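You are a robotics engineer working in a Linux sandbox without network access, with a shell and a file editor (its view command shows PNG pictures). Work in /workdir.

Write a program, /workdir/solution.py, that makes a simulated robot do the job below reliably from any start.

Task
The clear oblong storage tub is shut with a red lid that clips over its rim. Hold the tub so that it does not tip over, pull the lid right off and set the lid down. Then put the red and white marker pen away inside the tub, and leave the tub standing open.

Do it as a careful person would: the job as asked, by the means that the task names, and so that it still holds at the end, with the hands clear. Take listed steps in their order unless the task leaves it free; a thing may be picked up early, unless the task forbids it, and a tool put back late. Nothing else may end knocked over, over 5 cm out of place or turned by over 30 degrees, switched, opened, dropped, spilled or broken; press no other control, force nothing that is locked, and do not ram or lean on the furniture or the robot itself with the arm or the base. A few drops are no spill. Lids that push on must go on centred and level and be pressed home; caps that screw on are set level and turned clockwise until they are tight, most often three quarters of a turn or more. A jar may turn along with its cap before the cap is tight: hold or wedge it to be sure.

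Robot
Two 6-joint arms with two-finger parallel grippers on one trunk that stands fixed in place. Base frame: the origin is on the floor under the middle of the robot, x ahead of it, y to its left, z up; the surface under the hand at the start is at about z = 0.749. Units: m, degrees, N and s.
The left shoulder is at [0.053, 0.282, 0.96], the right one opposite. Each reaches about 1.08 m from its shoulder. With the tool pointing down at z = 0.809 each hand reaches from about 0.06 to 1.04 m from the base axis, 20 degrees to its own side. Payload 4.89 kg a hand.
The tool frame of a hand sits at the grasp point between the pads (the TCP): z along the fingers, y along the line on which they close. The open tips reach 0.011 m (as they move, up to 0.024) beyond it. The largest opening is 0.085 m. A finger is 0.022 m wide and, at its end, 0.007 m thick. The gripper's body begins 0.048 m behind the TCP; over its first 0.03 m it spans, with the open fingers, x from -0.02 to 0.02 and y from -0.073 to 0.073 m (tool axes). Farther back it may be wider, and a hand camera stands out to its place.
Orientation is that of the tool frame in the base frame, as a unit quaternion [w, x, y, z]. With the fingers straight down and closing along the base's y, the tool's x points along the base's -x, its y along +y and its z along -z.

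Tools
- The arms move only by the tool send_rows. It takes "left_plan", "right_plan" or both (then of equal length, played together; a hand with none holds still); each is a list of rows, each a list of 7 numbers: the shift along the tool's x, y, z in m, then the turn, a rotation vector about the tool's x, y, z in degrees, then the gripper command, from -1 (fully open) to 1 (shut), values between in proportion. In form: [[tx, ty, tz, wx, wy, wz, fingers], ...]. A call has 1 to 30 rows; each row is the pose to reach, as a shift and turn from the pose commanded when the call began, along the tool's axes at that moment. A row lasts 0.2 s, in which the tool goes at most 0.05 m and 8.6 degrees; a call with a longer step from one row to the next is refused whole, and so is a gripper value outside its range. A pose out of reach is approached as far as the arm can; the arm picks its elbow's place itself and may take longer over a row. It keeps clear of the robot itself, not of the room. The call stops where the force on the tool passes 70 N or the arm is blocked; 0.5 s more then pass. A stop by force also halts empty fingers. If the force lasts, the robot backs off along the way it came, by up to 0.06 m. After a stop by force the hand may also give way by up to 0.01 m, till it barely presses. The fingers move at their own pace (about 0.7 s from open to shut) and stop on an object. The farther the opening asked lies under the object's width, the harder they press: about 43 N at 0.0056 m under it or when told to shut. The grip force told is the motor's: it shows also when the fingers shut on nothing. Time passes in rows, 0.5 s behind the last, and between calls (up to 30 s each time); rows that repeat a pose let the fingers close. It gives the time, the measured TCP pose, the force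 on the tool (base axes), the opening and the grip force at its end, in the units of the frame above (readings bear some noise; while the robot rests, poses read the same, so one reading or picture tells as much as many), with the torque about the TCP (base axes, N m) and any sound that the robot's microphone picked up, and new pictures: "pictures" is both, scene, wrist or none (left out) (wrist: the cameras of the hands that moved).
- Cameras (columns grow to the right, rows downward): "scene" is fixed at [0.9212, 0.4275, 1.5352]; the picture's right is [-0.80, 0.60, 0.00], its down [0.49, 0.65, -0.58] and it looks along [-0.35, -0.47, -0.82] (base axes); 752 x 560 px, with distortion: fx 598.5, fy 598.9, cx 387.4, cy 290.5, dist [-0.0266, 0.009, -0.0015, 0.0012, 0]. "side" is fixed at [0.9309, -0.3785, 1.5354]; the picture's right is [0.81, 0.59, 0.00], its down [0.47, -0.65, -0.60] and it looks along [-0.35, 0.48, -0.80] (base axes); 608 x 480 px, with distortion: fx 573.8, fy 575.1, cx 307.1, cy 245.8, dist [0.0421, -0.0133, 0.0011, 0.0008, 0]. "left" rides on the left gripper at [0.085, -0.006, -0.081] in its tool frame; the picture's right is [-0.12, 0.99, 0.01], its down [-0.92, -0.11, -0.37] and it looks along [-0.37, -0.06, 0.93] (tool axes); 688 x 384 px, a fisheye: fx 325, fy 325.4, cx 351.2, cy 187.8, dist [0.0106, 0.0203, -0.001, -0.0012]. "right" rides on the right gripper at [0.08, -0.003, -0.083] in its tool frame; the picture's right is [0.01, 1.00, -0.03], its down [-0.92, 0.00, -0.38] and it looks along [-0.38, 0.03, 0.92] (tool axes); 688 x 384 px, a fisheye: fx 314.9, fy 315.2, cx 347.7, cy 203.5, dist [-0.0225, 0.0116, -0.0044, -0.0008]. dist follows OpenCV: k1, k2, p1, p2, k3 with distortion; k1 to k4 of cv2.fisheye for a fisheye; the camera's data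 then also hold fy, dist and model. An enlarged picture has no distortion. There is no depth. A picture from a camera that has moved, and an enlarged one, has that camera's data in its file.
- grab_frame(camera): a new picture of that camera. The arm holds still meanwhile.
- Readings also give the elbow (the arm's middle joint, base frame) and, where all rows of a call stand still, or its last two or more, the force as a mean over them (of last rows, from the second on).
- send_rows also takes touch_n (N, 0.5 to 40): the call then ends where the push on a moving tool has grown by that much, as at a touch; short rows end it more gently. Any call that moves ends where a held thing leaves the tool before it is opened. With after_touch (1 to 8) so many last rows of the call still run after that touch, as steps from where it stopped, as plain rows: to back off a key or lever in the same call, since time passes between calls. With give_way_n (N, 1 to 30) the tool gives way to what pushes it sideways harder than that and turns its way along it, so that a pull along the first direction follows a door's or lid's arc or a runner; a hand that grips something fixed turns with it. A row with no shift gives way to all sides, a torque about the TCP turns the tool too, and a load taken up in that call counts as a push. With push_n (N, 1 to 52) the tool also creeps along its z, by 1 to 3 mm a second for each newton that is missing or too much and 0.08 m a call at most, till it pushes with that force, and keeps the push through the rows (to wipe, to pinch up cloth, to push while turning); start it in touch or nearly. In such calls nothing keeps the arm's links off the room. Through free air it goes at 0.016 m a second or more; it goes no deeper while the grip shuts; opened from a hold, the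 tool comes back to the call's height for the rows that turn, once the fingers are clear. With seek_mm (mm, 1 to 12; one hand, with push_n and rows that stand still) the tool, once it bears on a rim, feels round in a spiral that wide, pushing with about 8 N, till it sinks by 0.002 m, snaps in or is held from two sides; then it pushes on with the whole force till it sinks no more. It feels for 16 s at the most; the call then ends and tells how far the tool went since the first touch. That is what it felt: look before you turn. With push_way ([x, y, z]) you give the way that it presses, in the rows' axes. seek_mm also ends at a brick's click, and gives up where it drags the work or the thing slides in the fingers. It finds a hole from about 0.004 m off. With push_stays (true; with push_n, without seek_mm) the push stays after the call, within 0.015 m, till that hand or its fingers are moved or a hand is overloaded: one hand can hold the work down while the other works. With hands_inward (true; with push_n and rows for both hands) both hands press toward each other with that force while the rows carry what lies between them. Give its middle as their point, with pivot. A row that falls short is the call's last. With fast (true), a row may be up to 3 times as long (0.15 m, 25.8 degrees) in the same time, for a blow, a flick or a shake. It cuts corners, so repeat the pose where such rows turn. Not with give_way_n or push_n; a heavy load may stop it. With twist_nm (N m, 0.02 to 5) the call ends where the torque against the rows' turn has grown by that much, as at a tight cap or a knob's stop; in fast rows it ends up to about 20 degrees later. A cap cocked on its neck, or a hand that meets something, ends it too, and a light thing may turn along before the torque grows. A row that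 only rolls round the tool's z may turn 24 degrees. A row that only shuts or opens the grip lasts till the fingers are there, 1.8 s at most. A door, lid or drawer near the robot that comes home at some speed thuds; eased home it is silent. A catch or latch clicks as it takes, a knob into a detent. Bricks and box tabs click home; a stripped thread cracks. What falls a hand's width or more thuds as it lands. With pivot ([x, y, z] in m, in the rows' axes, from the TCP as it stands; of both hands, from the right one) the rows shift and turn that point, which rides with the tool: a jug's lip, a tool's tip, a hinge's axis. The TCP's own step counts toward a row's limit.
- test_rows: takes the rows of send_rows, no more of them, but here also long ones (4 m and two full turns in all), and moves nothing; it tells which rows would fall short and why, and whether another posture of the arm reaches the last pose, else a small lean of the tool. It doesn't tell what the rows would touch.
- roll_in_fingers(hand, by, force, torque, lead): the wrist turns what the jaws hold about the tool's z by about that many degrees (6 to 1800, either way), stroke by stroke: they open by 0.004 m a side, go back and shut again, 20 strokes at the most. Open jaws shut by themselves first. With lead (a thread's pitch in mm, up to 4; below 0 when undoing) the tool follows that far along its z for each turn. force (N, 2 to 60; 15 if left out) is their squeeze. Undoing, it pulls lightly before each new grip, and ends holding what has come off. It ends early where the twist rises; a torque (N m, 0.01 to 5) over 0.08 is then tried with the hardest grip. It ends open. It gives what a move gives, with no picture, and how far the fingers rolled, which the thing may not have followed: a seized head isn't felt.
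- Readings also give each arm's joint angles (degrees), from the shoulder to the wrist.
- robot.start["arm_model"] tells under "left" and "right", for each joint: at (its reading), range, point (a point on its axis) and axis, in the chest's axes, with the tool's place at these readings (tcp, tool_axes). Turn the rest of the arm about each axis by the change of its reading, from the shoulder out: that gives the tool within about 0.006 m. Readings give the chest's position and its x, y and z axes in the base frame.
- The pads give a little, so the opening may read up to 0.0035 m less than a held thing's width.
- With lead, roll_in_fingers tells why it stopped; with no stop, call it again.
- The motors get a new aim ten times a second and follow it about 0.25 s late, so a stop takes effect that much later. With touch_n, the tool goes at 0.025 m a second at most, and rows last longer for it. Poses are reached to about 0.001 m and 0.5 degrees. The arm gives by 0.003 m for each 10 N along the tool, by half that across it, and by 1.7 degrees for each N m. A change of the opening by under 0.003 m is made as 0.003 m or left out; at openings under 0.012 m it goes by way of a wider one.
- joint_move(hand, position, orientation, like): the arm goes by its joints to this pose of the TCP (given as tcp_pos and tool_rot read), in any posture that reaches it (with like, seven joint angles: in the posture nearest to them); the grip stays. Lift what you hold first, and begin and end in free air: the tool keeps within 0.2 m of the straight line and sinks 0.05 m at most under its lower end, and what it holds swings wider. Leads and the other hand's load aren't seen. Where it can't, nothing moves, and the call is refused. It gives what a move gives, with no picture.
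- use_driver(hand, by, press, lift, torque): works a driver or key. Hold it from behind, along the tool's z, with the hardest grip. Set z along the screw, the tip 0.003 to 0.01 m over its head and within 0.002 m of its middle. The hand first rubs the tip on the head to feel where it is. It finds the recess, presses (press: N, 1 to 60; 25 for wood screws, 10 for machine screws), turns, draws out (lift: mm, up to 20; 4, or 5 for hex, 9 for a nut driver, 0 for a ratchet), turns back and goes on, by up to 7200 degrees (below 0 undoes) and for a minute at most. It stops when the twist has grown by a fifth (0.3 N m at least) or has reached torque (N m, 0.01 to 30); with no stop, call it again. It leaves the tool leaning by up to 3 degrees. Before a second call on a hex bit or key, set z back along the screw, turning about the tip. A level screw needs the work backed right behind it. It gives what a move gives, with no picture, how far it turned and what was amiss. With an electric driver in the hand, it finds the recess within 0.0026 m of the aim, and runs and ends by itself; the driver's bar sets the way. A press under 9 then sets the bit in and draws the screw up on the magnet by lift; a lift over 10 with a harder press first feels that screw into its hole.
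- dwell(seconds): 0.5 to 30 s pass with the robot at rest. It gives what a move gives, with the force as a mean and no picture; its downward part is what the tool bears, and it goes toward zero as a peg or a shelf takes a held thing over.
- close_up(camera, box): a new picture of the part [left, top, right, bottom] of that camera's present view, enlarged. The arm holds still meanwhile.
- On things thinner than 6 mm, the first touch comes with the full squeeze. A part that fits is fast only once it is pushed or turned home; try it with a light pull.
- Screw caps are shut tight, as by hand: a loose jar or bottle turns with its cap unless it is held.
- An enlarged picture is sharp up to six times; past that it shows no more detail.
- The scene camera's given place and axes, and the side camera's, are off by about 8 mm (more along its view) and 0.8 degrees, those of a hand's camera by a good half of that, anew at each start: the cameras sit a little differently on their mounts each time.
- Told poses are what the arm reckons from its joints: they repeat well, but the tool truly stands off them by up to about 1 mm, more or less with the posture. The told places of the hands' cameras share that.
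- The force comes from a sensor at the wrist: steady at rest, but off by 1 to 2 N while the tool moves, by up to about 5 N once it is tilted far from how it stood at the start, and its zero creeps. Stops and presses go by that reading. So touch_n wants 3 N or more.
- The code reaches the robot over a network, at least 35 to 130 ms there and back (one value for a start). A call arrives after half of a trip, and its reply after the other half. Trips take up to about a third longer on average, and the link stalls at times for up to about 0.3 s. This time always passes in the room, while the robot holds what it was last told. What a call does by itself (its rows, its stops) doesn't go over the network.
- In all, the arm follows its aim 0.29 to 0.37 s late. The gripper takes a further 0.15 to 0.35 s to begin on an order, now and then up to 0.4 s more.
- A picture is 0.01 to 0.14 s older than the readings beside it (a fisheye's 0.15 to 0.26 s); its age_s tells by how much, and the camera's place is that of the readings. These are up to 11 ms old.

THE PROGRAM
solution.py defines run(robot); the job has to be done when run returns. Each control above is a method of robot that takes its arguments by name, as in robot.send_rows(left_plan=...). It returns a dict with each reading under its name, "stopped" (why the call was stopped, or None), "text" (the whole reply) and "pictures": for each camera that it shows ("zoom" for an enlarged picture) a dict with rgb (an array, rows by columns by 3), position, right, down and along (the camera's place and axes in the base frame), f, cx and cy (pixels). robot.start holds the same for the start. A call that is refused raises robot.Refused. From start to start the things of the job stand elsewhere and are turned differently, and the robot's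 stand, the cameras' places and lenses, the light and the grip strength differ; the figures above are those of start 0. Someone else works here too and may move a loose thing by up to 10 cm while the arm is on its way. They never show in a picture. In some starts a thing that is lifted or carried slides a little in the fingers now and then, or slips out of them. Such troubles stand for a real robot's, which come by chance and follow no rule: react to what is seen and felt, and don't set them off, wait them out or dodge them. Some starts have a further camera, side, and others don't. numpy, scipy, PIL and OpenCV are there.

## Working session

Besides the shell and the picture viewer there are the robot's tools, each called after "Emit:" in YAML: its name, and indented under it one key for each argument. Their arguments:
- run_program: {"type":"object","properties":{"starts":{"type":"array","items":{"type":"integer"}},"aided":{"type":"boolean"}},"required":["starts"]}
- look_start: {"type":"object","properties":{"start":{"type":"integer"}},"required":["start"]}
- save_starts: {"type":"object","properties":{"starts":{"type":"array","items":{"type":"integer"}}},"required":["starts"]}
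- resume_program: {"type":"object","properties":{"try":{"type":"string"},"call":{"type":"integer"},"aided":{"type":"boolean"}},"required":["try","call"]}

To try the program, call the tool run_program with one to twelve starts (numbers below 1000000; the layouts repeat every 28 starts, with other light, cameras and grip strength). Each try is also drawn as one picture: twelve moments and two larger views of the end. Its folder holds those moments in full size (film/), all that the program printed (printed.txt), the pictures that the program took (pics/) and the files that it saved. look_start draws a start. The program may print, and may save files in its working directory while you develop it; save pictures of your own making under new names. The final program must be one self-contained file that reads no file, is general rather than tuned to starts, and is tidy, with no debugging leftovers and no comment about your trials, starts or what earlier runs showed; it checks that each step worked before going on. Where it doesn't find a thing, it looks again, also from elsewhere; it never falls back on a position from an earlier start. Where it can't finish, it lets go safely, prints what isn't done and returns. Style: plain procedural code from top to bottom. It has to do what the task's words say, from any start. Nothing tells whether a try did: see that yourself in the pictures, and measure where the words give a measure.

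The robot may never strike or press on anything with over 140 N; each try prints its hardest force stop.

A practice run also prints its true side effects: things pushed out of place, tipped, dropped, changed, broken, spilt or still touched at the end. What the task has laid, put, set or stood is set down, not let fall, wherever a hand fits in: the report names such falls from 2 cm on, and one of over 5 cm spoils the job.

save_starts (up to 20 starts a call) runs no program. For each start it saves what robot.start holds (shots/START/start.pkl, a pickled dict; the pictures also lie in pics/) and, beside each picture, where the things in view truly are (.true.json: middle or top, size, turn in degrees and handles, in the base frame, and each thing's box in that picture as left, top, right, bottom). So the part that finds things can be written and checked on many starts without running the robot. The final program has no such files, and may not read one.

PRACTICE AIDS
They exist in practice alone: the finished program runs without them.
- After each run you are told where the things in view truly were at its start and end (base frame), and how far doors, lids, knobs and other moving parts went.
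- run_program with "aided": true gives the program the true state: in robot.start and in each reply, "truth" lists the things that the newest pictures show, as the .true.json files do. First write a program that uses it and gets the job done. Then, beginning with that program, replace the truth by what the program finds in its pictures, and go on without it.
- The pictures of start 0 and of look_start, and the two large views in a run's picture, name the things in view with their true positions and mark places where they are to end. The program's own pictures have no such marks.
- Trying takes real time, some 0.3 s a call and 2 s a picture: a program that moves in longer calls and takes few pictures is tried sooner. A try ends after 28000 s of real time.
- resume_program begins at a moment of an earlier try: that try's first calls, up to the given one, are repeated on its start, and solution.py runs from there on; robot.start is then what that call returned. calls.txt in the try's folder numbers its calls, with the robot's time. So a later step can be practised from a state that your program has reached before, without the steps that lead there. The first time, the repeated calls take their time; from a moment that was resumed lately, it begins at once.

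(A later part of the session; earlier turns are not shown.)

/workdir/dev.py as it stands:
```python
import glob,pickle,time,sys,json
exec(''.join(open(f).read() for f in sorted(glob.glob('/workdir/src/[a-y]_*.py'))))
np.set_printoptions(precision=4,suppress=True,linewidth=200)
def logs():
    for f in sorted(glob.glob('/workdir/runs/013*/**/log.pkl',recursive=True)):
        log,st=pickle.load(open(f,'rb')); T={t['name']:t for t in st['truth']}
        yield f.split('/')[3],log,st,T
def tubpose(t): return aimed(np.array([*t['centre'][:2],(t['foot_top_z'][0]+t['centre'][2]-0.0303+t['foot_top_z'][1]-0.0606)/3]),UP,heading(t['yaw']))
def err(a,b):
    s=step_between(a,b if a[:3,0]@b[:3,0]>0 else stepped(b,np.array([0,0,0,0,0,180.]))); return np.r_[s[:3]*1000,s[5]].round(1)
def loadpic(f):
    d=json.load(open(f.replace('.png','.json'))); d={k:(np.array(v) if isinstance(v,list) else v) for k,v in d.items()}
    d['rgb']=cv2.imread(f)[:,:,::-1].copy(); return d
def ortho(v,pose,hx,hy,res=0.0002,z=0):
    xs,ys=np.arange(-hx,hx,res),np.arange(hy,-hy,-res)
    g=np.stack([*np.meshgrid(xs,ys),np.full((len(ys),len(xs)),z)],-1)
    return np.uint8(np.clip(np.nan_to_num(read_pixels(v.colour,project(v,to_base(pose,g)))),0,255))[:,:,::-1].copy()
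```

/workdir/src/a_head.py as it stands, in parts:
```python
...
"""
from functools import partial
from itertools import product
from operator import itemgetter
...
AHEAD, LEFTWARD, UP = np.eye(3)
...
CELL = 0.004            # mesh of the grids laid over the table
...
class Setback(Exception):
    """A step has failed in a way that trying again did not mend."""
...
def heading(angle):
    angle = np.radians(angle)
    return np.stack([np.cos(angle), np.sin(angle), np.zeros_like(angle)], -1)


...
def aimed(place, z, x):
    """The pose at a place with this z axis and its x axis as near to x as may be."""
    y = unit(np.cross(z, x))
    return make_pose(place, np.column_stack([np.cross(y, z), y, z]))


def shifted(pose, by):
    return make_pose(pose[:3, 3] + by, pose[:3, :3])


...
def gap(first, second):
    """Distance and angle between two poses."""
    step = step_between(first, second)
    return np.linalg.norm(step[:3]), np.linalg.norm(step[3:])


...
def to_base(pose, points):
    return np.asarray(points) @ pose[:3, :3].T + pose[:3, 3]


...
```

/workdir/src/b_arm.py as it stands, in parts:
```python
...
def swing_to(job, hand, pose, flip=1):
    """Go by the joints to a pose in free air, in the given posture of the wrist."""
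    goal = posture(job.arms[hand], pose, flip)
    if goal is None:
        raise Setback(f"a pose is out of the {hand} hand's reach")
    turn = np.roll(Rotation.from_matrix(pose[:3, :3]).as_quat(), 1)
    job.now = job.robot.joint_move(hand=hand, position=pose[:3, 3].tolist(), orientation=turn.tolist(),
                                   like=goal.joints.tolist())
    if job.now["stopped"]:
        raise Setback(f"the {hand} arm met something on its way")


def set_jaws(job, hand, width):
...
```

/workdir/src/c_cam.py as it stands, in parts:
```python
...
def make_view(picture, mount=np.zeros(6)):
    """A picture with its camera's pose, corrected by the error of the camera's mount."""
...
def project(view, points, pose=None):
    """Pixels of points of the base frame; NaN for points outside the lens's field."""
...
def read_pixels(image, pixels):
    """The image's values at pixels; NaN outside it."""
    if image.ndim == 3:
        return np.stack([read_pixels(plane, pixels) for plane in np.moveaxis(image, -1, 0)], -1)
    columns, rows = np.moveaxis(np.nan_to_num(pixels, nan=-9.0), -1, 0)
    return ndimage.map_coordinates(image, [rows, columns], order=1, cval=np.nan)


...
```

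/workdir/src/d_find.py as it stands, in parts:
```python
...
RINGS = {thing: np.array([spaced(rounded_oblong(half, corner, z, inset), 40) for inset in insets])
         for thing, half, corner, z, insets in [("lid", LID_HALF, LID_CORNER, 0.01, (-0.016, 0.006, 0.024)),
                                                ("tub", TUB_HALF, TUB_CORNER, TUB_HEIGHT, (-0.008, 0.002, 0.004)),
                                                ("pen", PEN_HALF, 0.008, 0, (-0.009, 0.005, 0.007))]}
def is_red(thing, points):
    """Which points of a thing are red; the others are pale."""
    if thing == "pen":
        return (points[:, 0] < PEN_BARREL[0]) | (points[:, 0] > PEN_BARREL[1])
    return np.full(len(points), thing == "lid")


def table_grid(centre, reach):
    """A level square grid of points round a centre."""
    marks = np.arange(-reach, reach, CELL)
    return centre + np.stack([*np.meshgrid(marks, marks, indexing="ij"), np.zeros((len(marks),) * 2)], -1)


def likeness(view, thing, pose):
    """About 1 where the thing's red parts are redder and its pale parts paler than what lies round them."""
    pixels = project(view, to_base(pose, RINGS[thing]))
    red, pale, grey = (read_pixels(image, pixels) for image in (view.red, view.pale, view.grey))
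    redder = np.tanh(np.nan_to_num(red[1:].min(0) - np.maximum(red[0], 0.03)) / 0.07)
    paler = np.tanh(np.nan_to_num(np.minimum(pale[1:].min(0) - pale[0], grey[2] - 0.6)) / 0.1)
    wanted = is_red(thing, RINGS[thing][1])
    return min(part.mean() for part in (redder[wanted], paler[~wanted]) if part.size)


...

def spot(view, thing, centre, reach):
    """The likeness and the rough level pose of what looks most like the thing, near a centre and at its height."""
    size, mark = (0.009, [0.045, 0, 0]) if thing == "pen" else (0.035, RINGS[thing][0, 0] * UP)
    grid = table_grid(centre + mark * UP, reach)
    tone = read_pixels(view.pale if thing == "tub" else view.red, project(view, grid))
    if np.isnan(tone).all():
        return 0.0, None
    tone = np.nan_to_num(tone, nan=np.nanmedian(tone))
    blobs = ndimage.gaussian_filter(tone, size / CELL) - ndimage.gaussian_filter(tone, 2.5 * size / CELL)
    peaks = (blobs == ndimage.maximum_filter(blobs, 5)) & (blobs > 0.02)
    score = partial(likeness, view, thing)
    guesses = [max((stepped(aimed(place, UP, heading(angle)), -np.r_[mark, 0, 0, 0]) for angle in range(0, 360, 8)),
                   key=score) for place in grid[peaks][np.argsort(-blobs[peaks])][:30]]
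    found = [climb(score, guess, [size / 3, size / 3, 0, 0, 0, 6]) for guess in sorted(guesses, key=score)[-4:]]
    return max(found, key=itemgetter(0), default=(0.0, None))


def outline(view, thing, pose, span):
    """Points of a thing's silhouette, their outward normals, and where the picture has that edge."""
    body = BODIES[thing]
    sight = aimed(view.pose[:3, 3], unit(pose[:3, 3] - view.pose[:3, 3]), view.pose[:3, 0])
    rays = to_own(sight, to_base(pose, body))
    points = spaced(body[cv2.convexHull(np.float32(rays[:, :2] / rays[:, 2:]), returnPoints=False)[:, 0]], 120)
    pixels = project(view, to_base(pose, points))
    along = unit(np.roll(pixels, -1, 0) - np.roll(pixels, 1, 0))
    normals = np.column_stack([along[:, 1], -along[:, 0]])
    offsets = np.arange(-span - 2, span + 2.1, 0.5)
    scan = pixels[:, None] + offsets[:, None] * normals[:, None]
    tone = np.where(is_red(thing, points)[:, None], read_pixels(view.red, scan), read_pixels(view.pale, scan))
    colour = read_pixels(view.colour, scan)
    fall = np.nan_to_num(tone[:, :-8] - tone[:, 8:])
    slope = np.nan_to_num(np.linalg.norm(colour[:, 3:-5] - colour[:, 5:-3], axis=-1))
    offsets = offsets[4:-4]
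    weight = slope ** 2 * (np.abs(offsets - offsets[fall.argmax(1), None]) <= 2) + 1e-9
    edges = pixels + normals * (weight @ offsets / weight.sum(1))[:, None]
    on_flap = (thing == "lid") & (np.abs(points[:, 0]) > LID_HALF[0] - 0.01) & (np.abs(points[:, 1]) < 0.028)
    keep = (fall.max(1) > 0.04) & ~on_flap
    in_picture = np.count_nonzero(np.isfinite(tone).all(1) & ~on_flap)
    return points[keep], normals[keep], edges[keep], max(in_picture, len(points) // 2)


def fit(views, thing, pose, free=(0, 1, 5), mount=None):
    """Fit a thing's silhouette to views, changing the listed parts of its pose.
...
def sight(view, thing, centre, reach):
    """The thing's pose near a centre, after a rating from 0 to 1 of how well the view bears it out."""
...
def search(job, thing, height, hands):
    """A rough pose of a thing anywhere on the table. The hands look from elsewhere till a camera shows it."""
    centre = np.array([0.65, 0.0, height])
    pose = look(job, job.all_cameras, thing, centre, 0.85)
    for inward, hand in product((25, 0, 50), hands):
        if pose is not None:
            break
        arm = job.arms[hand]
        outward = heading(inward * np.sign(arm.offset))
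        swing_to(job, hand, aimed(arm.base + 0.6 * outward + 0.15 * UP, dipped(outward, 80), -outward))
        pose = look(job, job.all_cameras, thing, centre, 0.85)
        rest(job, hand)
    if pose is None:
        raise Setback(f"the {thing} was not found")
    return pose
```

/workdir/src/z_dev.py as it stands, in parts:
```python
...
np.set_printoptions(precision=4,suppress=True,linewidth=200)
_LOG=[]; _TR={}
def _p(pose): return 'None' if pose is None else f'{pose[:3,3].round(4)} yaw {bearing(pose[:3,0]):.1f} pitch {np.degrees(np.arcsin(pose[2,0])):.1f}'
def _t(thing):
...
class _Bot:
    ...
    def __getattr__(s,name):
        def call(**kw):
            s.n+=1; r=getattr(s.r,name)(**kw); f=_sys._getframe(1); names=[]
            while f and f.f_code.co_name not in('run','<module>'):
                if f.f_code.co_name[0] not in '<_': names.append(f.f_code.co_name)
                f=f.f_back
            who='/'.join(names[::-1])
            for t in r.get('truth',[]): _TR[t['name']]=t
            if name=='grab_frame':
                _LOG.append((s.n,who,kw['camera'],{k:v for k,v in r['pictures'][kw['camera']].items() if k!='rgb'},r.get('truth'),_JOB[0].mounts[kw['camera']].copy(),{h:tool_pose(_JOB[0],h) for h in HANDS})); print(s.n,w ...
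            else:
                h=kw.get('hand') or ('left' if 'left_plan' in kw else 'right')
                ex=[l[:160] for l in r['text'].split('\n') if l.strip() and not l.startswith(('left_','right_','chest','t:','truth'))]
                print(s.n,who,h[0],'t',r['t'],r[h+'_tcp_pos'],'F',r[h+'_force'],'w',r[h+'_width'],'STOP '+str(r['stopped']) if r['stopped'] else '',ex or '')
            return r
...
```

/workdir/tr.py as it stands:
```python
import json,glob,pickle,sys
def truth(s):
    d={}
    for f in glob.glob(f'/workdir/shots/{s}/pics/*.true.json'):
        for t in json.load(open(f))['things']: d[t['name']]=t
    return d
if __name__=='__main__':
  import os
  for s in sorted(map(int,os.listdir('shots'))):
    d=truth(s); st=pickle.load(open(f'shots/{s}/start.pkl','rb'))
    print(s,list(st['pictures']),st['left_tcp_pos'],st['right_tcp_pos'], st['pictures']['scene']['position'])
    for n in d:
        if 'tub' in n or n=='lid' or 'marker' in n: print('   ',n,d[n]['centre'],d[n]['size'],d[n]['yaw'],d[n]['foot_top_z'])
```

```bash
cd /workdir && sed -i 's/\["[a-z]* joints allow[^"]*"\]//' runs/014_start*/printed.txt && head -64 runs/014_start0/printed.txt | cut -c1-220; grep -h "CHOICE\|fit lid\|edge" runs/014_start3/printed.txt
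```

```text
1 survey/search/look/take_view scene
     sight lid 0.83 [0.8346 0.1649 0.801 ] yaw 123.2 pitch 0.0 | true [0.837, 0.156, 0.808] -57.0 tilt 0 z [0.8, 0.817]
2 survey/search/look/take_view scene
     sight pen 0.89 [ 0.7152 -0.1554  0.759 ] yaw 30.0 pitch 0.0 | true [0.714, -0.175, 0.758] 31.0 tilt 0 z [0.749, 0.767]
3 survey/rest/swing_to r t 2.8 [0.3897, -0.4206, 1.0998] F [0.2, -0.2, 0.1] w 0.085  
4 hold_tub/view_shut_tub/swing_to l t 4.6 [0.8062, 0.1765, 0.989] F [-0.2, 0.2, 0.0] w 0.085  
5 hold_tub/view_shut_tub/take_view left
     sight lid 0.73 [0.837  0.1449 0.801 ] yaw -58.2 pitch 0.0 | true [0.837, 0.156, 0.808] -57.0 tilt 0 z [0.8, 0.817]
6 hold_tub/view_shut_tub/swing_to l t 7.4 [0.845, 0.1751, 0.9888] F [-0.6, -0.1, 0.3] w 0.085  
7 hold_tub/view_shut_tub/take_view left
     sight lid 0.64 [0.8257 0.1586 0.801 ] yaw -57.7 pitch 0.0 | true [0.837, 0.156, 0.808] -57.0 tilt 0 z [0.8, 0.817]
8 hold_tub/view_shut_tub/swing_to l t 10.0 [0.8568, 0.1566, 0.9888] F [-0.3, 0.4, 0.3] w 0.085  
9 hold_tub/view_shut_tub/take_view left
     sight lid 0.72 [0.8375 0.1655 0.801 ] yaw 122.4 pitch 0.0 | true [0.837, 0.156, 0.808] -57.0 tilt 0 z [0.8, 0.817]
     fit lid 3 [0.8369 0.1567 0.8015] yaw 120.4 pitch 0.0 share 0.97 [ 0.0112  0.0008  0.0073 -0.7921 -0.4229  2.4423] | true [0.837, 0.156, 0.808] -57.0 tilt 0 z [0.8, 0.817]
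10 hold_tub/swing_to l t 13.6 [0.7636, 0.2818, 0.9309] F [4.3, 1.4, 2.0] w 0.085  
11 hold_tub/close_in_on_tub/travel/move l t 15.3 [0.7633, 0.2819, 0.8318] F [4.1, 1.1, 2.3] w 0.085  
12 hold_tub/close_in_on_tub/take_view left
     fit lid 4 [0.8366 0.1565 0.8005] yaw -58.9 pitch 0.0 share 0.92 [ 0.001   0.0018  0.0076 -0.4762  1.5437  1.8749] | true [0.837, 0.156, 0.808] -57.0 tilt 0 z [0.8, 0.817]
13 hold_tub/close_in_on_tub/travel/move l t 17.0 [0.7721, 0.2639, 0.7703] F [4.1, 1.4, 2.3] w 0.085  
14 hold_tub/close_in_on_tub/take_view left
     fit lid 5 [0.8366 0.1565 0.8006] yaw -58.7 pitch 0.0 share 0.83 [ 0.0027  0.0018  0.0076 -0.48    1.1909  1.6551] | true [0.837, 0.156, 0.808] -57.0 tilt 0 z [0.8, 0.817]
15 hold_tub/close_in_on_tub/move l t 21.7 [0.8105, 0.1993, 0.7711] F [3.7, 1.5, 2.3] w 0.085  
16 hold_tub/close_in_on_tub/set_jaws l t 23.6 [0.8105, 0.1996, 0.7714] F [3.7, 1.4, 2.2] w 0.0776  
17 pull_lid_off/chart_strip/swing_to r t 26.7 [0.5576, 0.0551, 1.0728] F [0.1, -0.4, 0.2] w 0.085  
18 pull_lid_off/chart_strip/take_view right
     sight pen 0.85 [ 0.7121 -0.1772  0.7586] yaw 30.8 pitch 0.0 | true [0.714, -0.175, 0.758] 31.0 tilt 0 z [0.749, 0.767]
     edge [0.7862 0.2108 0.7496] yaw -47.2 pitch 0.0 tub depth 0.074
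     CHOICE reach the lid with the other hand [ 0.06  0.    0.   -1.  ] room 0.040 0.0s
19 pull_lid_off/slide_tub/travel/move l t 30.0 [0.7666, 0.1584, 0.7716] F [4.1, 2.7, 5.3] w 0.0776  
20 pull_lid_off/swing_to r t 34.8 [0.6415, 0.0149, 1.0126] F [0.0, -1.6, 2.4] w 0.085  
21 pull_lid_off/travel/move r t 37.1 [0.7061, 0.0622, 0.843] F [0.1, -2.0, 2.4] w 0.0363  
22 pull_lid_off/move r t 41.5 [0.7428, 0.0854, 0.8179] F [-0.7, -2.0, 2.3] w 0.0363  
23 pull_lid_off/set_jaws r t 43.4 [0.7427, 0.0854, 0.8183] F [-0.8, -1.8, 4.2] w 0.0203  
24 pull_lid_off/move r t 49.3 [0.757, 0.0943, 0.8775] F [-0.7, -1.7, 0.8] w 0.0203  ["right joints allow a turn about the tool's z of: [260.0, -80.0]", 'heard: pop']
25 set_lid_down/look/take_view scene
     sight pen 0.89 [ 0.7152 -0.1557  0.7586] yaw 30.0 pitch 0.0 | true [0.714, -0.175, 0.758] 31.0 tilt 0 z [0.749, 0.767]
     CHOICE set the lid down [  0.22   0.1  -75.  ] room 0.019 0.6s
26 set_lid_down/move r t 55.0 [0.6016, -0.0221, 0.8102] F [1.9, 0.3, 1.8] w 0.0203  
27 set_lid_down/move r t 59.2 [0.601, -0.0229, 0.7786] F [2.7, 0.9, 2.8] w 0.0203 STOP stopped in row 18 (right hand): the force on the tool changed by as much as was asked; the commanded pose now lies on the row's line,
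28 set_lid_down/move r t 61.1 [0.6036, -0.0248, 0.7847] F [1.8, 0.4, 1.5] w 0.032  
29 set_lid_down/travel/move r t 63.8 [0.5791, -0.0088, 0.7844] F [2.0, 0.3, 1.5] w 0.032  
30 set_lid_down/travel/move r t 66.6 [0.5366, -0.0382, 1.0263] F [2.1, 0.6, 2.1] w 0.032  
31 set_lid_down/rest/swing_to r t 72.0 [0.3904, -0.4198, 1.0997] F [-0.1, 0.3, 0.0] w 0.032  
32 set_lid_down/lid_is_on_tub/take_view left
33 release_tub/slide_tub/travel/move l t 74.7 [0.8109, 0.199, 0.77] F [4.2, 0.5, 0.9] w 0.0764  
34 release_tub/leave_tub/set_jaws l t 76.4 [0.8108, 0.199, 0.7701] F [4.2, 0.7, 1.8] w 0.085  
35 release_tub/leave_tub/travel/move l t 79.5 [0.7711, 0.2633, 0.7713] F [4.1, 0.3, 2.2] w 0.085  
36 release_tub/leave_tub/travel/move l t 81.6 [0.7619, 0.2806, 0.9309] F [4.5, 0.9, 1.6] w 0.085  
37 stow_pen/locate/swing_to l t 85.0 [0.8283, 0.203, 0.984] F [-0.1, 0.3, -0.1] w 0.085  
38 stow_pen/locate/look/take_view left
     sight tub 0.16 [0.847  0.1357 0.7496] yaw -60.2 pitch 0.0 | true [0.838, 0.155, 0.779] -58.0 tilt 0 z [0.749, 0.81]
39 stow_pen/locate/search/look/take_view scene
     sight tub 0.32 [ 0.3651 -0.0569  0.7496] yaw 66.5 pitch 0.0 | true [0.838, 0.155, 0.779] -58.0 tilt 0 z [0.749, 0.81]
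40 stow_pen/locate/search/look/take_view side
     sight tub 0.25 [0.7168 0.6802 0.7496] yaw 164.1 pitch 0.0 | true [0.838, 0.155, 0.779] -58.0 tilt 0 z [0.749, 0.81]
41 stow_pen/locate/search/look/take_view right
     sight tub 0.33 [ 0.5889 -0.4199  0.7496] yaw 58.3 pitch 0.0 | true [0.838, 0.155, 0.779] -58.0 tilt 0 z [0.749, 0.81]
42 stow_pen/locate/search/look/take_view left
     sight tub 0.87 [0.8358 0.1558 0.7496] yaw -59.9 pitch 0.0 | true [0.838, 0.155, 0.779] -58.0 tilt 0 z [0.749, 0.81]
43 stow_pen/locate/swing_to l t 88.5 [0.7994, 0.1862, 0.985] F [0.5, 0.4, 0.3] w 0.085  
44 stow_pen/locate/look/take_view left
     sight tub 0.82 [0.8354 0.156  0.7496] yaw -60.0 pitch 0.0 | true [0.838, 0.155, 0.779] -58.0 tilt 0 z [0.749, 0.81]
45 stow_pen/locate/swing_to l t 90.2 [0.7007, -0.1294, 1.0017] F [0.4, 0.7, -0.3] w 0.085  
     fit lid 3 [0.8166 0.2164 0.8046] yaw 133.3 pitch 0.0 share 0.98 [ 0.0007 -0.0055 -0.0025 -0.2428  0.3382 -0.4716] | true [0.817, 0.216, 0.816] -47.0 tilt 0 z [0.808, 0.825]
     fit lid 4 [0.8167 0.2164 0.808 ] yaw -47.4 pitch 0.0 share 0.98 [ 0.0023 -0.0035 -0.0057 -0.1404  0.0359  0.1119] | true [0.817, 0.216, 0.816] -47.0 tilt 0 z [0.808, 0.825]
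     fit lid 5 [0.8168 0.2163 0.808 ] yaw -47.4 pitch 0.0 share 0.91 [ 0.0023 -0.0041 -0.0059 -0.2504  0.0387  0.0948] | true [0.817, 0.216, 0.816] -47.0 tilt 0 z [0.808, 0.825]
     edge [0.7574 0.2669 0.757 ] yaw -40.4 pitch 0.0 tub depth 0.078
     CHOICE reach the lid with the other hand [0. 0. 0. 1.] room 0.052 0.0s
     CHOICE set the lid down [  0.2    0.12 -60.  ] room 0.024 0.4s
```

View /workdir/runs/014_start0/film.png

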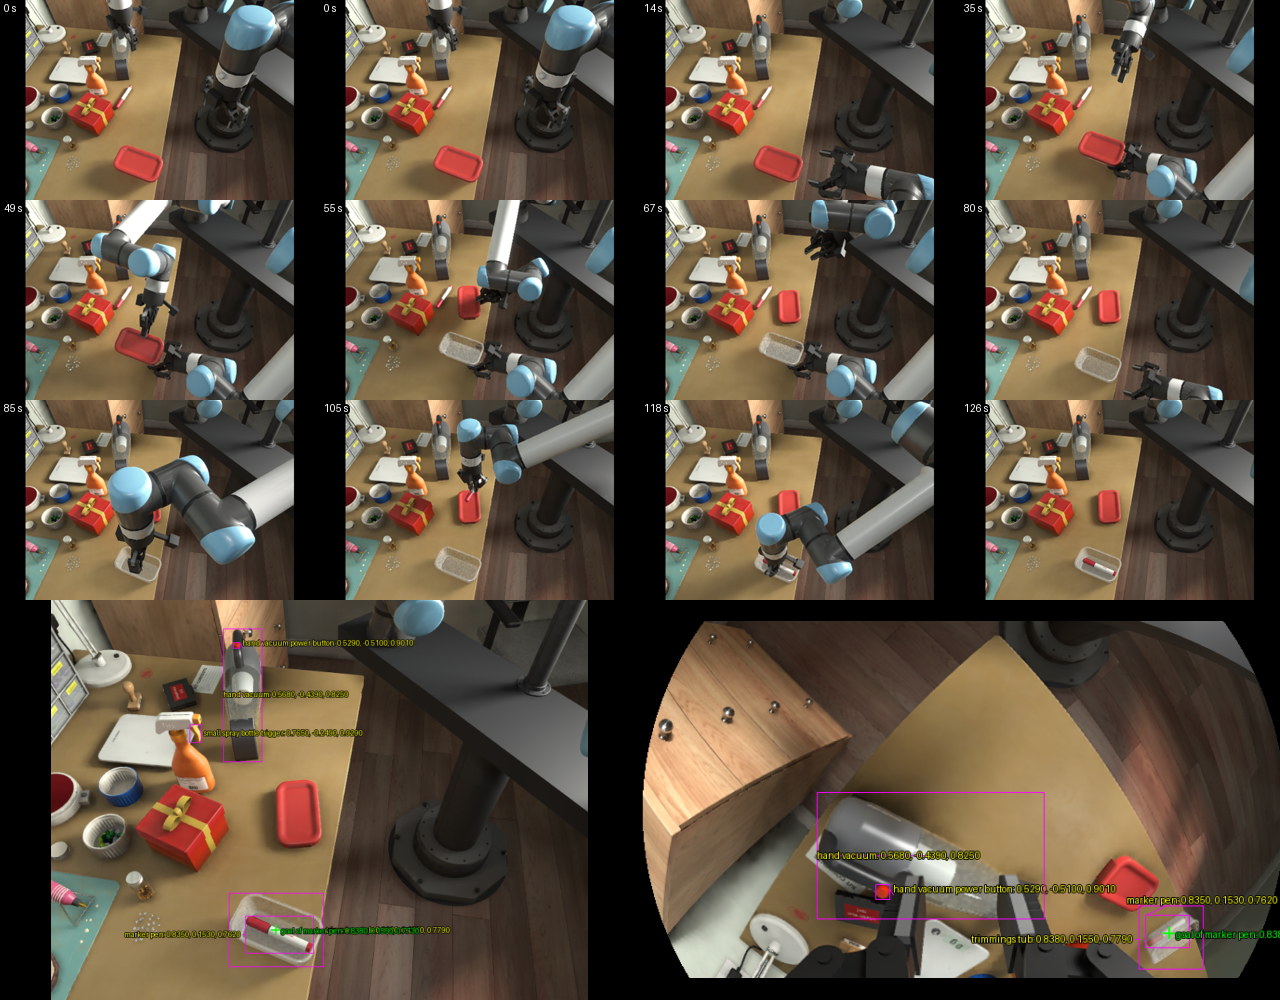

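```bash
cd /workdir && python - <<'E'
s=open('src/d_find.py').read()
a=s.index("def likeness("); b=s.index("def outline(")
s=s[:a]+'''def spot(view, thing, centre, reach):
    """The level pose near a centre, and at its height, where the view looks most like the thing.

    It comes after a likeness: about 1 where red parts are redder and pale parts paler than what lies round them.
    """
    rings, margin = RINGS[thing], int(0.12 / CELL)
    grid = table_grid(centre + rings[0, 0] * UP, reach + margin * CELL)
    pixels, size = project(view, grid), len(grid) - 2 * margin
    red, pale, grey = (read_pixels(image, pixels) / 0.1 for image in (view.red, view.pale, view.grey - 0.6))
    shade = np.maximum(red, 0.3)
    found = []
    for angle in range(0, 360 if thing == "pen" else 180, 6):
        pose = aimed(np.zeros(3), UP, heading(angle))
        votes = {}
        for red_here, probes in zip(is_red(thing, rings[1]), to_base(pose, rings).swapaxes(0, 1)):
            out, rim, mid = (np.s_[i:i + size, j:j + size] for i, j, _ in np.rint(probes / CELL).astype(int) + margin)
            if red_here:
                contrast = np.minimum(red[rim], red[mid]) - shade[out]
            else:
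                contrast = np.minimum(pale[rim] - pale[out], grey[mid])
            votes.setdefault(red_here, []).append(np.minimum(np.fmax(contrast, -0.5), 1))
        likeness = np.min([sum(part) / len(part) for part in votes.values()], axis=0)
        place = grid[margin:-margin, margin:-margin].reshape(-1, 3)[likeness.argmax()]
        found.append((likeness.max(), shifted(pose, [*place[:2], centre[2]])))
    return max(found, key=itemgetter(0))


'''+s[b:]
s=s.replace("(-0.008, 0.002, 0.004)","(-0.008, 0.003, 0.003)")
open('src/d_find.py','w').write(s)
s=open('src/a_head.py').read()
s=s.replace("from functools import partial\n","")
open('src/a_head.py','w').write(s)
s=open('src/b_arm.py').read()
s=s.replace('''        raise Setback(f"the {hand} arm met something on its way")
''','''        raise Setback(f"the {hand} arm met something on its way")
    job.now = job.robot.dwell(seconds=0.5)
''')
open('src/b_arm.py','w').write(s)
s=open('src/z_dev.py').read()
s=s.replace("_LOG=[]; _TR={}\n","_LOG=[]; _TR={}; _F=open('trace.txt','w'); _print=print\ndef _tr(*a): _print(*a,file=_F,flush=True)\n")
import re
s=re.sub(r"(?<![_\w])print\(","_tr(",s)
s=s.replace("not l.startswith(('left_','right_','chest','t:','truth'))","not l.startswith(('left','right','chest','t:','truth'))")
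s=s.replace("            else:\n                h=kw","            elif name!='dwell':\n                h=kw")
open('src/z_dev.py','w').write(s)
E
cat >> dev.py <<'E'
def shots(pattern,key=''):
    for d in sorted(glob.glob('/workdir/runs/'+pattern)):
        try: log=pickle.load(open(d+'/log.pkl','rb'))
        except Exception: continue
        for n,who,cam,lens,truth,mount,tools in log:
            if key in who+':'+cam:
                f=glob.glob(f'{d}/pics/{n:03d}_{cam}.png')
                if f: yield SimpleNamespace(name=f"{d.split('/')[-1]}/{n}",who=who,cam=cam,view=make_view({**lens,'rgb':cv2.imread(f[0])[:,:,::-1].copy()},mount),T={t['name']:t for t in truth or []},tools=tools,file=f[0])
E
cat > t.py <<'E'
from dev import *
from tr import truth
for s in range(14):
    st=pickle.load(open(f'shots/{s}/start.pkl','rb')); T=truth(s); p=T['marker pen']; pp=aimed(np.array(p['centre']),UP,heading(p['yaw']))
    out=[]
    for cam,pic in st['pictures'].items():
        v=make_view(pic); t=time.time(); sc,po=sight(v,'pen',np.array([0.65,0,0.759]),0.75)
        sl,pl=sight(v,'lid',np.array([0.65,0,0.80]),0.75)
        out.append(f"{cam} {sc:.2f} {'' if po is None else round(gap(pp,po)[0]*1000)} L{sl:.2f} {'' if pl is None else round(np.linalg.norm(pl[:2,3]-T['trimmings tub']['centre'][:2])*1000)}")
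    print(s,' | '.join(out),f'({time.time()-t:.1f}s)')
for s in shots('014*','stow_pen'):
    if 'trimmings tub' in s.T:
        tp=tubpose(s.T['trimmings tub']); sc,po=spot(s.view,'tub',tp[:3,3],0.2); f,_,sh=fit([s.view],'tub',po); print(s.name,s.cam,round(float(sc),2),round(sh,2),err(tp,f))
E
python t.py
```

```text
0 scene 0.79 20 L0.82 9 | right 0.87 2 L0.99 7 | left 0.86 16 L0.81 12 | side 0.57 14 L0.97 13 (0.8s)
1 scene 0.64 23 L1.00 13 | right 0.79 7 L0.26 292 | left 0.28 251 L0.21 216 | side 0.62 13 L0.89 11 (0.8s)
2 scene 0.76 20 L0.75 18 | right 0.80 12 L0.99 9 | left 0.53 12 L1.00 13 | side 0.86 13 L1.00 11 (1.0s)
3 scene 0.78 33 L0.87 22 | right 0.72 9 L0.53 16 | left 0.79 10 L1.00 8 | side 0.80 12 L0.68 11 (0.8s)
4 scene 0.89 15 L1.00 11 | right 0.68 5 L0.90 6 | left 0.85 8 L0.45 280 | side 0.84 2 L0.94 2 (0.8s)
5 scene 0.88 31 L0.83 19 | right 0.76 5 L0.29 42 | left 0.80 5 L1.00 2 | side 0.83 10 L0.68 6 (0.9s)
6 scene 0.83 7 L0.90 9 | right 0.26 676 L0.99 7 | left 0.31 378 L0.34 317 | side 0.83 10 L0.99 10 (0.9s)
7 scene 0.79 10 L0.67 9 | right 0.80 9 L0.31 329 | left 0.74 11 L0.33 277 | side 0.87 11 L0.99 13 (0.9s)
8 scene 0.85 28 L0.99 18 | right 0.80 14 L0.19 336 | left 0.80 11 L0.65 4 | side 0.71 11 L0.80 6 (0.8s)
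9 scene 0.86 20 L0.99 19 | right 0.89 11 L1.00 7 | left 0.89 10 L0.99 8 | side 0.90 16 L0.60 10 (0.9s)
10 scene 0.70 6 L0.55 7 | right 0.64 7 L0.34 296 | left 0.89 7 L0.25 598 | side 0.77 15 L1.00 12 (0.8s)
11 scene 0.77 11 L0.55 7 | right 0.75 9 L0.27 315 | left 0.81 13 L0.35 339 | side 0.66 18 L0.65 13 (0.9s)
12 scene 0.73 16 L0.51 15 | right 0.72 11 L0.25 302 | left 0.73 15 L0.45 5 | side 0.79 11 L0.99 2 (0.9s)
13 scene 0.70 12 L0.85 10 | right 0.81 4 L0.00  | left 0.91 9 L0.98 5 | side 0.18 437 L0.98 1 (0.9s)
```

```bash
cd /workdir && ls runs/014_start0/pics | head -40 | tr '\n' ' '; head -12 runs/014_start0/calls.txt | cut -c1-150
```

```text
000_left.json 000_left.png 000_right.json 000_right.png 000_scene.json 000_scene.png 000_side.json 000_side.png 001_scene.json 001_scene.png 002_scene.json 002_scene.png 005_left.json 005_left.png 008_left.json 008_left.png 010_left.json 010_left.png 014_left.json 014_left.png 016_left.json 016_left.png 021_right.json 021_right.png 032_scene.json 032_scene.png 043_left.json 043_left.png 051_left.json 051_left.png 052_scene.json 052_scene.png 053_side.json 053_side.png 054_right.json 054_right.png 055_left.json 055_left.png 057_left.json 057_left.png 1 0.1 s grab_frame
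2 0.5 s grab_frame
3 2.8 s joint_move
4 4.6 s joint_move
5 4.8 s grab_frame
6 7.4 s joint_move
7 7.5 s grab_frame
8 10.0 s joint_move
9 10.1 s grab_frame
10 13.6 s joint_move
11 15.3 s send_rows
12 15.4 s grab_frame
```

```bash
cd /workdir && python - <<'E'
s=open('dev.py').read()
s=s.replace("        for n,who,cam,lens,truth,mount,tools in log:\n","        files=[f for f in sorted(glob.glob(d+'/pics/*.png')) if '/000_' not in f][-len(log):]\n        for (n,who,cam,lens,truth,mount,tools),f0 in zip(log,files):\n")
s=s.replace("f=glob.glob(f'{d}/pics/{n:03d}_{cam}.png')","f=[f0]; assert cam in f0")
open('dev.py','w').write(s)
s=open('src/d_find.py').read()
s=s.replace("centre, 0.85)","centre, 0.8)")
open('src/d_find.py','w').write(s)
E
cat > t.py <<'E'
from dev import *
for s in shots('014*','stow_pen'):
    if 'trimmings tub' in s.T:
        tp=tubpose(s.T['trimmings tub']); sc,po=spot(s.view,'tub',tp[:3,3],0.2); f,_,sh=fit([s.view],'tub',po); print(s.name,s.cam,round(float(sc),2),round(sh,2),err(tp,f))
E
python t.py; cat src/*.py > solution.py
```

```text
014_start0/38 left 0.99 0.95 [-1.6 -1.6  0.  -1.8]
014_start0/39 scene 0.88 0.59 [-4.4  4.   0.  -2. ]
014_start0/40 side 1.0 0.9 [-10.9  -5.3   0.   -0.1]
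014_start0/41 right 0.86 0.9 [-2.2 11.   0.  -2.4]
014_start0/42 left 0.98 0.9 [-1.6 -1.3  0.  -1.8]
014_start0/44 left 1.0 0.83 [-1.7 -1.6  0.  -2. ]
014_start0/46 left 0.34 0.28 [281.9  74.7   0.   40.6]
014_start0/49 left -0.16 0.13 [  88.8 -225.     0.   -34.4]
014_start0/54 left 0.75 0.73 [-0.9 -3.8  0.  -2. ]
014_start0/61 left 0.94 0.88 [-2.1 -0.9  0.  -1.7]
014_start3/37 left 1.0 0.61 [ 1.1 -0.2  0.  -0.5]
014_start3/38 scene 1.0 0.89 [  4.7 -15.9   0.   -0.4]
014_start3/39 side 1.0 0.82 [ 4.1  8.   0.  -0.2]
014_start3/40 right 0.81 0.62 [ -6.5 -11.2   0.  -35.5]
014_start3/41 left 1.0 0.58 [ 0.8 -0.6  0.  -0.6]
```

Emit:
run_program:
  starts: [0,2,3,5,6,9]
  aided: true

```text
start 0: the program ran to its end; ended at 139 s after 69 calls; force stops 0; side effects: none; picture: runs/015_start0/film.png
truly, at the start (base frame, m): trimmings tub middle [0.837, 0.156, 0.779], turned -57.0 degrees; marker pen middle [0.714, -0.175, 0.758], turned 31.0 degrees; small spray bottle trigger middle [0.765, -0.249, 0.929], turned to -0.0 degrees (shut 0.0, open 20.0); small spray bottle middle [0.789, -0.268, 0.861], turned -39.0 degrees; box lid middle [0.877, -0.144, 0.838], turned -152.0 degrees; gift box middle [0.877, -0.144, 0.794], turned -152.0 degrees; lid middle [0.837, 0.156, 0.808], turned -57.0 degrees; hand vacuum power button middle [0.529, -0.51, 0.901], slid to -0.0 (shut 0.0, open 0.002); hand vacuum middle [0.568, -0.439, 0.825], turned -119.0 degrees; kitchen scale tare button middle [0.731, -0.457, 0.768], slid to -0.0 (shut 0.0, open 0.002); gold sequin jar cap middle [1.007, -0.076, 0.822], turned -118.0 degrees; sequin dish middle [0.947, -0.358, 0.772], turned -163.0 degrees; kitchen scale middle [0.832, -0.477, 0.758], turned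 -133.0 degrees; light green pom-pom middle [0.999, -0.239, 0.762], turned -155.0 degrees
truly, at the end (base frame, m): trimmings tub middle [0.838, 0.156, 0.779], turned -58.0 degrees; marker pen middle [0.838, 0.155, 0.762], turned -58.0 degrees; hand vacuum power button middle [0.529, -0.51, 0.901], slid to -0.0 (shut 0.0, open 0.002); hand vacuum middle [0.568, -0.439, 0.825], turned -119.0 degrees; small spray bottle trigger middle [0.765, -0.249, 0.929], turned to -0.0 degrees (shut 0.0, open 20.0)
truly, parts that move: small spray bottle trigger turns from 0 (shut) to 20 (open) degrees: -0 at the start, -0 to -0 on the way, -0 at the end; hand vacuum power button slides from 0 (shut) to 2 (open) mm: -0 at the start, -0 to -0 on the way, -0 at the end; kitchen scale tare button slides from 0 (shut) to 2 (open) mm: -0 at the start, -0 to -0 on the way, -0 at the end; top pedestal drawer slides from 0 (shut) to 455 (open) mm: 0 at the start, 0 to 0 on the way, 0 at the end

start 2: the program ran to its end; ended at 144 s after 76 calls; force stops 0; side effects: none; picture: runs/015_start2/film.png
truly, at the start (base frame, m): trimmings tub middle [0.863, 0.267, 0.786], turned -57.0 degrees; marker pen middle [0.773, 0.077, 0.765], turned -112.0 degrees; small spray bottle trigger middle [0.819, -0.095, 0.936], turned to -0.0 degrees (shut 0.0, open 20.0); small spray bottle middle [0.84, -0.118, 0.868], turned -47.0 degrees; hand vacuum power button middle [0.635, -0.431, 0.908], slid to -0.0 (shut 0.0, open 0.002); hand vacuum middle [0.685, -0.369, 0.832], turned -129.0 degrees; kitchen scale tare button middle [0.841, -0.317, 0.775], slid to -0.0 (shut 0.0, open 0.002); box lid middle [0.953, -0.012, 0.852], turned -133.0 degrees; lid middle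 [0.863, 0.267, 0.815], turned -57.0 degrees; gift box middle [0.953, -0.012, 0.804], turned -133.0 degrees
truly, at the end (base frame, m): trimmings tub middle [0.863, 0.267, 0.786], turned -57.0 degrees; marker pen middle [0.863, 0.269, 0.77], turned -55.0 degrees; hand vacuum power button middle [0.635, -0.431, 0.908], slid to -0.0 (shut 0.0, open 0.002); hand vacuum middle [0.685, -0.369, 0.832], turned -129.0 degrees
truly, parts that move: small spray bottle trigger turns from 0 (shut) to 20 (open) degrees: -0 at the start, -0 to -0 on the way, -0 at the end; hand vacuum power button slides from 0 (shut) to 2 (open) mm: -0 at the start, -0 to -0 on the way, -0 at the end; kitchen scale tare button slides from 0 (shut) to 2 (open) mm: -0 at the start, -0 to -0 on the way, -0 at the end; top pedestal drawer slides from 0 (shut) to 455 (open) mm: 0 at the start, 0 to 0 on the way, 0 at the end

start 3: the program ran to its end; ended at 133 s after 68 calls; force stops 0; side effects: none; picture: runs/015_start3/film.png
truly, at the start (base frame, m): trimmings tub middle [0.817, 0.216, 0.787], turned -47.0 degrees; marker pen middle [0.529, -0.155, 0.766], turned -80.0 degrees; small spray bottle trigger middle [0.805, -0.169, 0.937], turned to -0.0 degrees (shut 0.0, open 20.0); hand vacuum power button middle [0.55, -0.4, 0.909], slid to -0.0 (shut 0.0, open 0.002); lid middle [0.817, 0.216, 0.816], turned -47.0 degrees; small spray bottle middle [0.82, -0.196, 0.869], turned -62.0 degrees; hand vacuum middle [0.62, -0.36, 0.833], turned -150.0 degrees; box lid middle [0.867, -0.059, 0.851], turned -140.0 degrees; gift box middle [0.867, -0.059, 0.804], turned -140.0 degrees
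truly, at the end (base frame, m): trimmings tub middle [0.817, 0.216, 0.787], turned -47.0 degrees; marker pen middle [0.816, 0.216, 0.77], turned -47.0 degrees; hand vacuum power button middle [0.55, -0.4, 0.909], slid to -0.0 (shut 0.0, open 0.002); hand vacuum middle [0.62, -0.36, 0.833], turned -150.0 degrees
truly, parts that move: small spray bottle trigger turns from 0 (shut) to 20 (open) degrees: -0 at the start, -0 to -0 on the way, -0 at the end; hand vacuum power button slides from 0 (shut) to 2 (open) mm: -0 at the start, -0 to -0 on the way, -0 at the end; kitchen scale tare button slides from 0 (shut) to 2 (open) mm: -0 at the start, -0 to -0 on the way, -0 at the end; ink pad lid turns from 0 (shut) to 178 (open) degrees: -0 at the start, -0 to -0 on the way, -0 at the end; top pedestal drawer slides from 0 (shut) to 455 (open) mm: 0 at the start, 0 to 0 on the way, 0 at the end

start 5: the program ran to its end; ended at 158 s after 81 calls; force stops 0; side effects: none; picture: runs/015_start5/film.png
truly, at the start (base frame, m): trimmings tub middle [0.851, 0.104, 0.776], turned -55.0 degrees; marker pen middle [0.639, -0.099, 0.755], turned -84.0 degrees; small spray bottle trigger middle [0.779, -0.252, 0.926], turned to -0.0 degrees (shut 0.0, open 20.0); small spray bottle middle [0.777, -0.282, 0.858], turned -92.0 degrees; box lid middle [0.879, -0.185, 0.839], turned -127.0 degrees; gift box middle [0.879, -0.185, 0.792], turned -127.0 degrees; hand vacuum power button middle [0.542, -0.55, 0.898], slid to -0.0 (shut 0.0, open 0.002); hand vacuum middle [0.598, -0.493, 0.822], turned -134.0 degrees; lid middle [0.851, 0.104, 0.805], turned -55.0 degrees; kitchen scale tare button middle [0.78, -0.473, 0.765], slid to -0.0 (shut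 0.0, open 0.002)
truly, at the end (base frame, m): trimmings tub middle [0.851, 0.103, 0.776], turned -55.0 degrees; marker pen middle [0.851, 0.103, 0.758], turned -55.0 degrees; hand vacuum power button middle [0.542, -0.55, 0.898], slid to -0.0 (shut 0.0, open 0.002); hand vacuum middle [0.598, -0.493, 0.822], turned -134.0 degrees; lid middle [0.597, -0.294, 0.759], turned -105.0 degrees
truly, parts that move: small spray bottle trigger turns from 0 (shut) to 20 (open) degrees: -0 at the start, -0 to -0 on the way, -0 at the end; hand vacuum power button slides from 0 (shut) to 2 (open) mm: -0 at the start, -0 to -0 on the way, -0 at the end; kitchen scale tare button slides from 0 (shut) to 2 (open) mm: -0 at the start, -0 to -0 on the way, -0 at the end; ink pad lid turns from 0 (shut) to 178 (open) degrees: -0 at the start, -0 to -0 on the way, -0 at the end; top pedestal drawer slides from 0 (shut) to 455 (open) mm: 0 at the start, 0 to 0 on the way, 0 at the end; glue gun trigger slides from 0 (shut) to 11 (open) mm: -0 at the start, -0 to -0 on the way, -0 at the end

start 6: the program crashed; ended at 38 s after 26 calls; force stops 0; side effects: trimmings tub is still touched; picture: runs/015_start6/film.png
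truly, at the start (base frame, m): trimmings tub middle [0.81, 0.124, 0.778], turned -59.0 degrees; marker pen middle [0.545, -0.082, 0.757], turned -164.0 degrees; small spray bottle trigger middle [0.7, -0.276, 0.928], turned to -0.0 degrees (shut 0.0, open 20.0); small spray bottle middle [0.695, -0.306, 0.86], turned -101.0 degrees; box lid middle [0.848, -0.209, 0.843], turned -122.0 degrees; lid middle [0.81, 0.124, 0.807], turned -59.0 degrees; gift box middle [0.848, -0.209, 0.795], turned -122.0 degrees; hand vacuum power button middle [0.512, -0.524, 0.9], slid to -0.0 (shut 0.0, open 0.002); hand vacuum middle [0.544, -0.45, 0.823], turned -113.0 degrees; kitchen scale tare button middle [0.74, -0.452, 0.767], slid to -0.0 (shut 0.0, open 0.002); gold sequin jar cap middle [0.942, -0.099, 0.821], turned -171.0 degrees; gold sequin jar middle [0.942, -0.099, 0.786], turned -171.0 degrees
truly, at the end (base frame, m): trimmings tub middle [0.795, 0.11, 0.778], turned -59.0 degrees; marker pen middle [0.545, -0.082, 0.757], turned -164.0 degrees; lid middle [0.795, 0.11, 0.807], turned -59.0 degrees; gold sequin jar middle [0.942, -0.099, 0.786], turned -171.0 degrees; gold sequin jar cap middle [0.942, -0.099, 0.821], turned -171.0 degrees; ball of twine middle [1.071, 0.247, 0.783], turned 167.0 degrees; gift box middle [0.848, -0.209, 0.795], turned -122.0 degrees; box lid middle [0.848, -0.209, 0.843], turned -122.0 degrees; small spray bottle trigger middle [0.7, -0.276, 0.928], turned to -0.0 degrees (shut 0.0, open 20.0)
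truly, parts that move: small spray bottle trigger turns from 0 (shut) to 20 (open) degrees: -0 at the start, -0 to -0 on the way, -0 at the end; hand vacuum power button slides from 0 (shut) to 2 (open) mm: -0 at the start, -0 to -0 on the way, -0 at the end; kitchen scale tare button slides from 0 (shut) to 2 (open) mm: -0 at the start, -0 to -0 on the way, -0 at the end
Traceback (most recent call last):
  File "solution.py", line 973, in run
    try: _run(_Bot(robot))
         ~~~~^^^^^^^^^^^^^
  File "solution.py", line 923, in run
    pull_lid_off(job)
    ~~~~~~~~~~~~^^^^^
  File "solution.py", line 738, in pull_lid_off
    swing_to(job, hand, free, job.flip)
    ~~~~~~~~^^^^^^^^^^^^^^^^^^^^^^^^^^^
  File "solution.py", line 246, in swing_to
    job.now = job.robot.joint_move(hand=hand, position=pose[:3, 3].tolist(), orientation=turn.tolist(),
              ~~~~~~~~~~~~~~~~~~~~^^^^^^^^^^^^^^^^^^^^^^^^^^^^^^^^^^^^^^^^^^^^^^^^^^^^^^^^^^^^^^^^^^^^^
  File "solution.py", line 941, in call
    s.n+=1; r=getattr(s.r,name)(**kw); f=_sys._getframe(1); names=[]
              ~~~~~~~~~~~~~~~~~^^^^^^
Refused: it found no way there; nothing moved

start 9: the program crashed; ended at 58 s after 33 calls; force stops 0; side effects: trimmings tub is still touched; trimmings tub/cap is still touched; picture: runs/015_start9/film.png
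truly, at the start (base frame, m): trimmings tub middle [0.572, 0.601, 0.771], turned -3.0 degrees; marker pen middle [0.584, 0.317, 0.75], turned -7.0 degrees; lid middle [0.572, 0.601, 0.8], turned -3.0 degrees; hand vacuum power button middle [0.729, -0.086, 0.893], slid to -0.0 (shut 0.0, open 0.002); small spray bottle trigger middle [0.73, 0.269, 0.921], turned to -0.0 degrees (shut 0.0, open 20.0); hand vacuum middle [0.709, -0.009, 0.817], turned -76.0 degrees; small spray bottle middle [0.755, 0.252, 0.853], turned -33.0 degrees
truly, at the end (base frame, m): trimmings tub middle [0.566, 0.541, 0.772], turned -18.0 degrees; marker pen middle [0.584, 0.317, 0.75], turned -7.0 degrees; lid middle [0.569, 0.552, 0.844], turned -18.0 degrees; small spray bottle trigger middle [0.73, 0.269, 0.921], turned to -0.0 degrees (shut 0.0, open 20.0); gold sequin jar cap middle [0.848, 0.56, 0.814], turned -141.0 degrees; ball of twine middle [0.661, 0.83, 0.777], turned -49.0 degrees; box lid middle [0.827, 0.355, 0.832], turned -129.0 degrees; gold sequin jar middle [0.848, 0.56, 0.779], turned -141.0 degrees; gift box middle [0.827, 0.355, 0.786], turned -129.0 degrees; small spray bottle middle [0.755, 0.252, 0.853], turned -33.0 degrees; light green pom-pom middle [0.916, 0.452, 0.753], turned -108.0 degrees; pom-pom dish middle [0.936, 0.446, 0.764], turned -108.0 degrees
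truly, parts that move: hand vacuum power button slides from 0 (shut) to 2 (open) mm: -0 at the start, -0 to -0 on the way, -0 at the end; small spray bottle trigger turns from 0 (shut) to 20 (open) degrees: -0 at the start, -0 to -0 on the way, -0 at the end
Traceback (most recent call last):
  File "solution.py", line 973, in run
    try: _run(_Bot(robot))
         ~~~~^^^^^^^^^^^^^
  File "solution.py", line 924, in run
    set_lid_down(job)
    ~~~~~~~~~~~~^^^^^
  File "solution.py", line 789, in set_lid_down
    job.lid = plan_lid_spot(job)
              ~~~~~~~~~~~~~^^^^^
  File "solution.py", line 778, in plan_lid_spot
    return placed(*best_choice(
                   ~~~~~~~~~~~^
  File "solution.py", line 966, in best_choice
    import time; t=time.process_time(); r=_best(choices,cost,room,what); _tr('     CHOICE',what,np.round(r,3),'room %.3f'%room(*r),'%.1fs'%(time.process_time()-t)); return r
                                          ~~~~~^^^^^^^^^^^^^^^^^^^^^^^^
  File "solution.py", line 564, in best_choice
    raise Setback(f"there is no way to {what}")
<run_path>.Setback: there is no way to set the lid down
```

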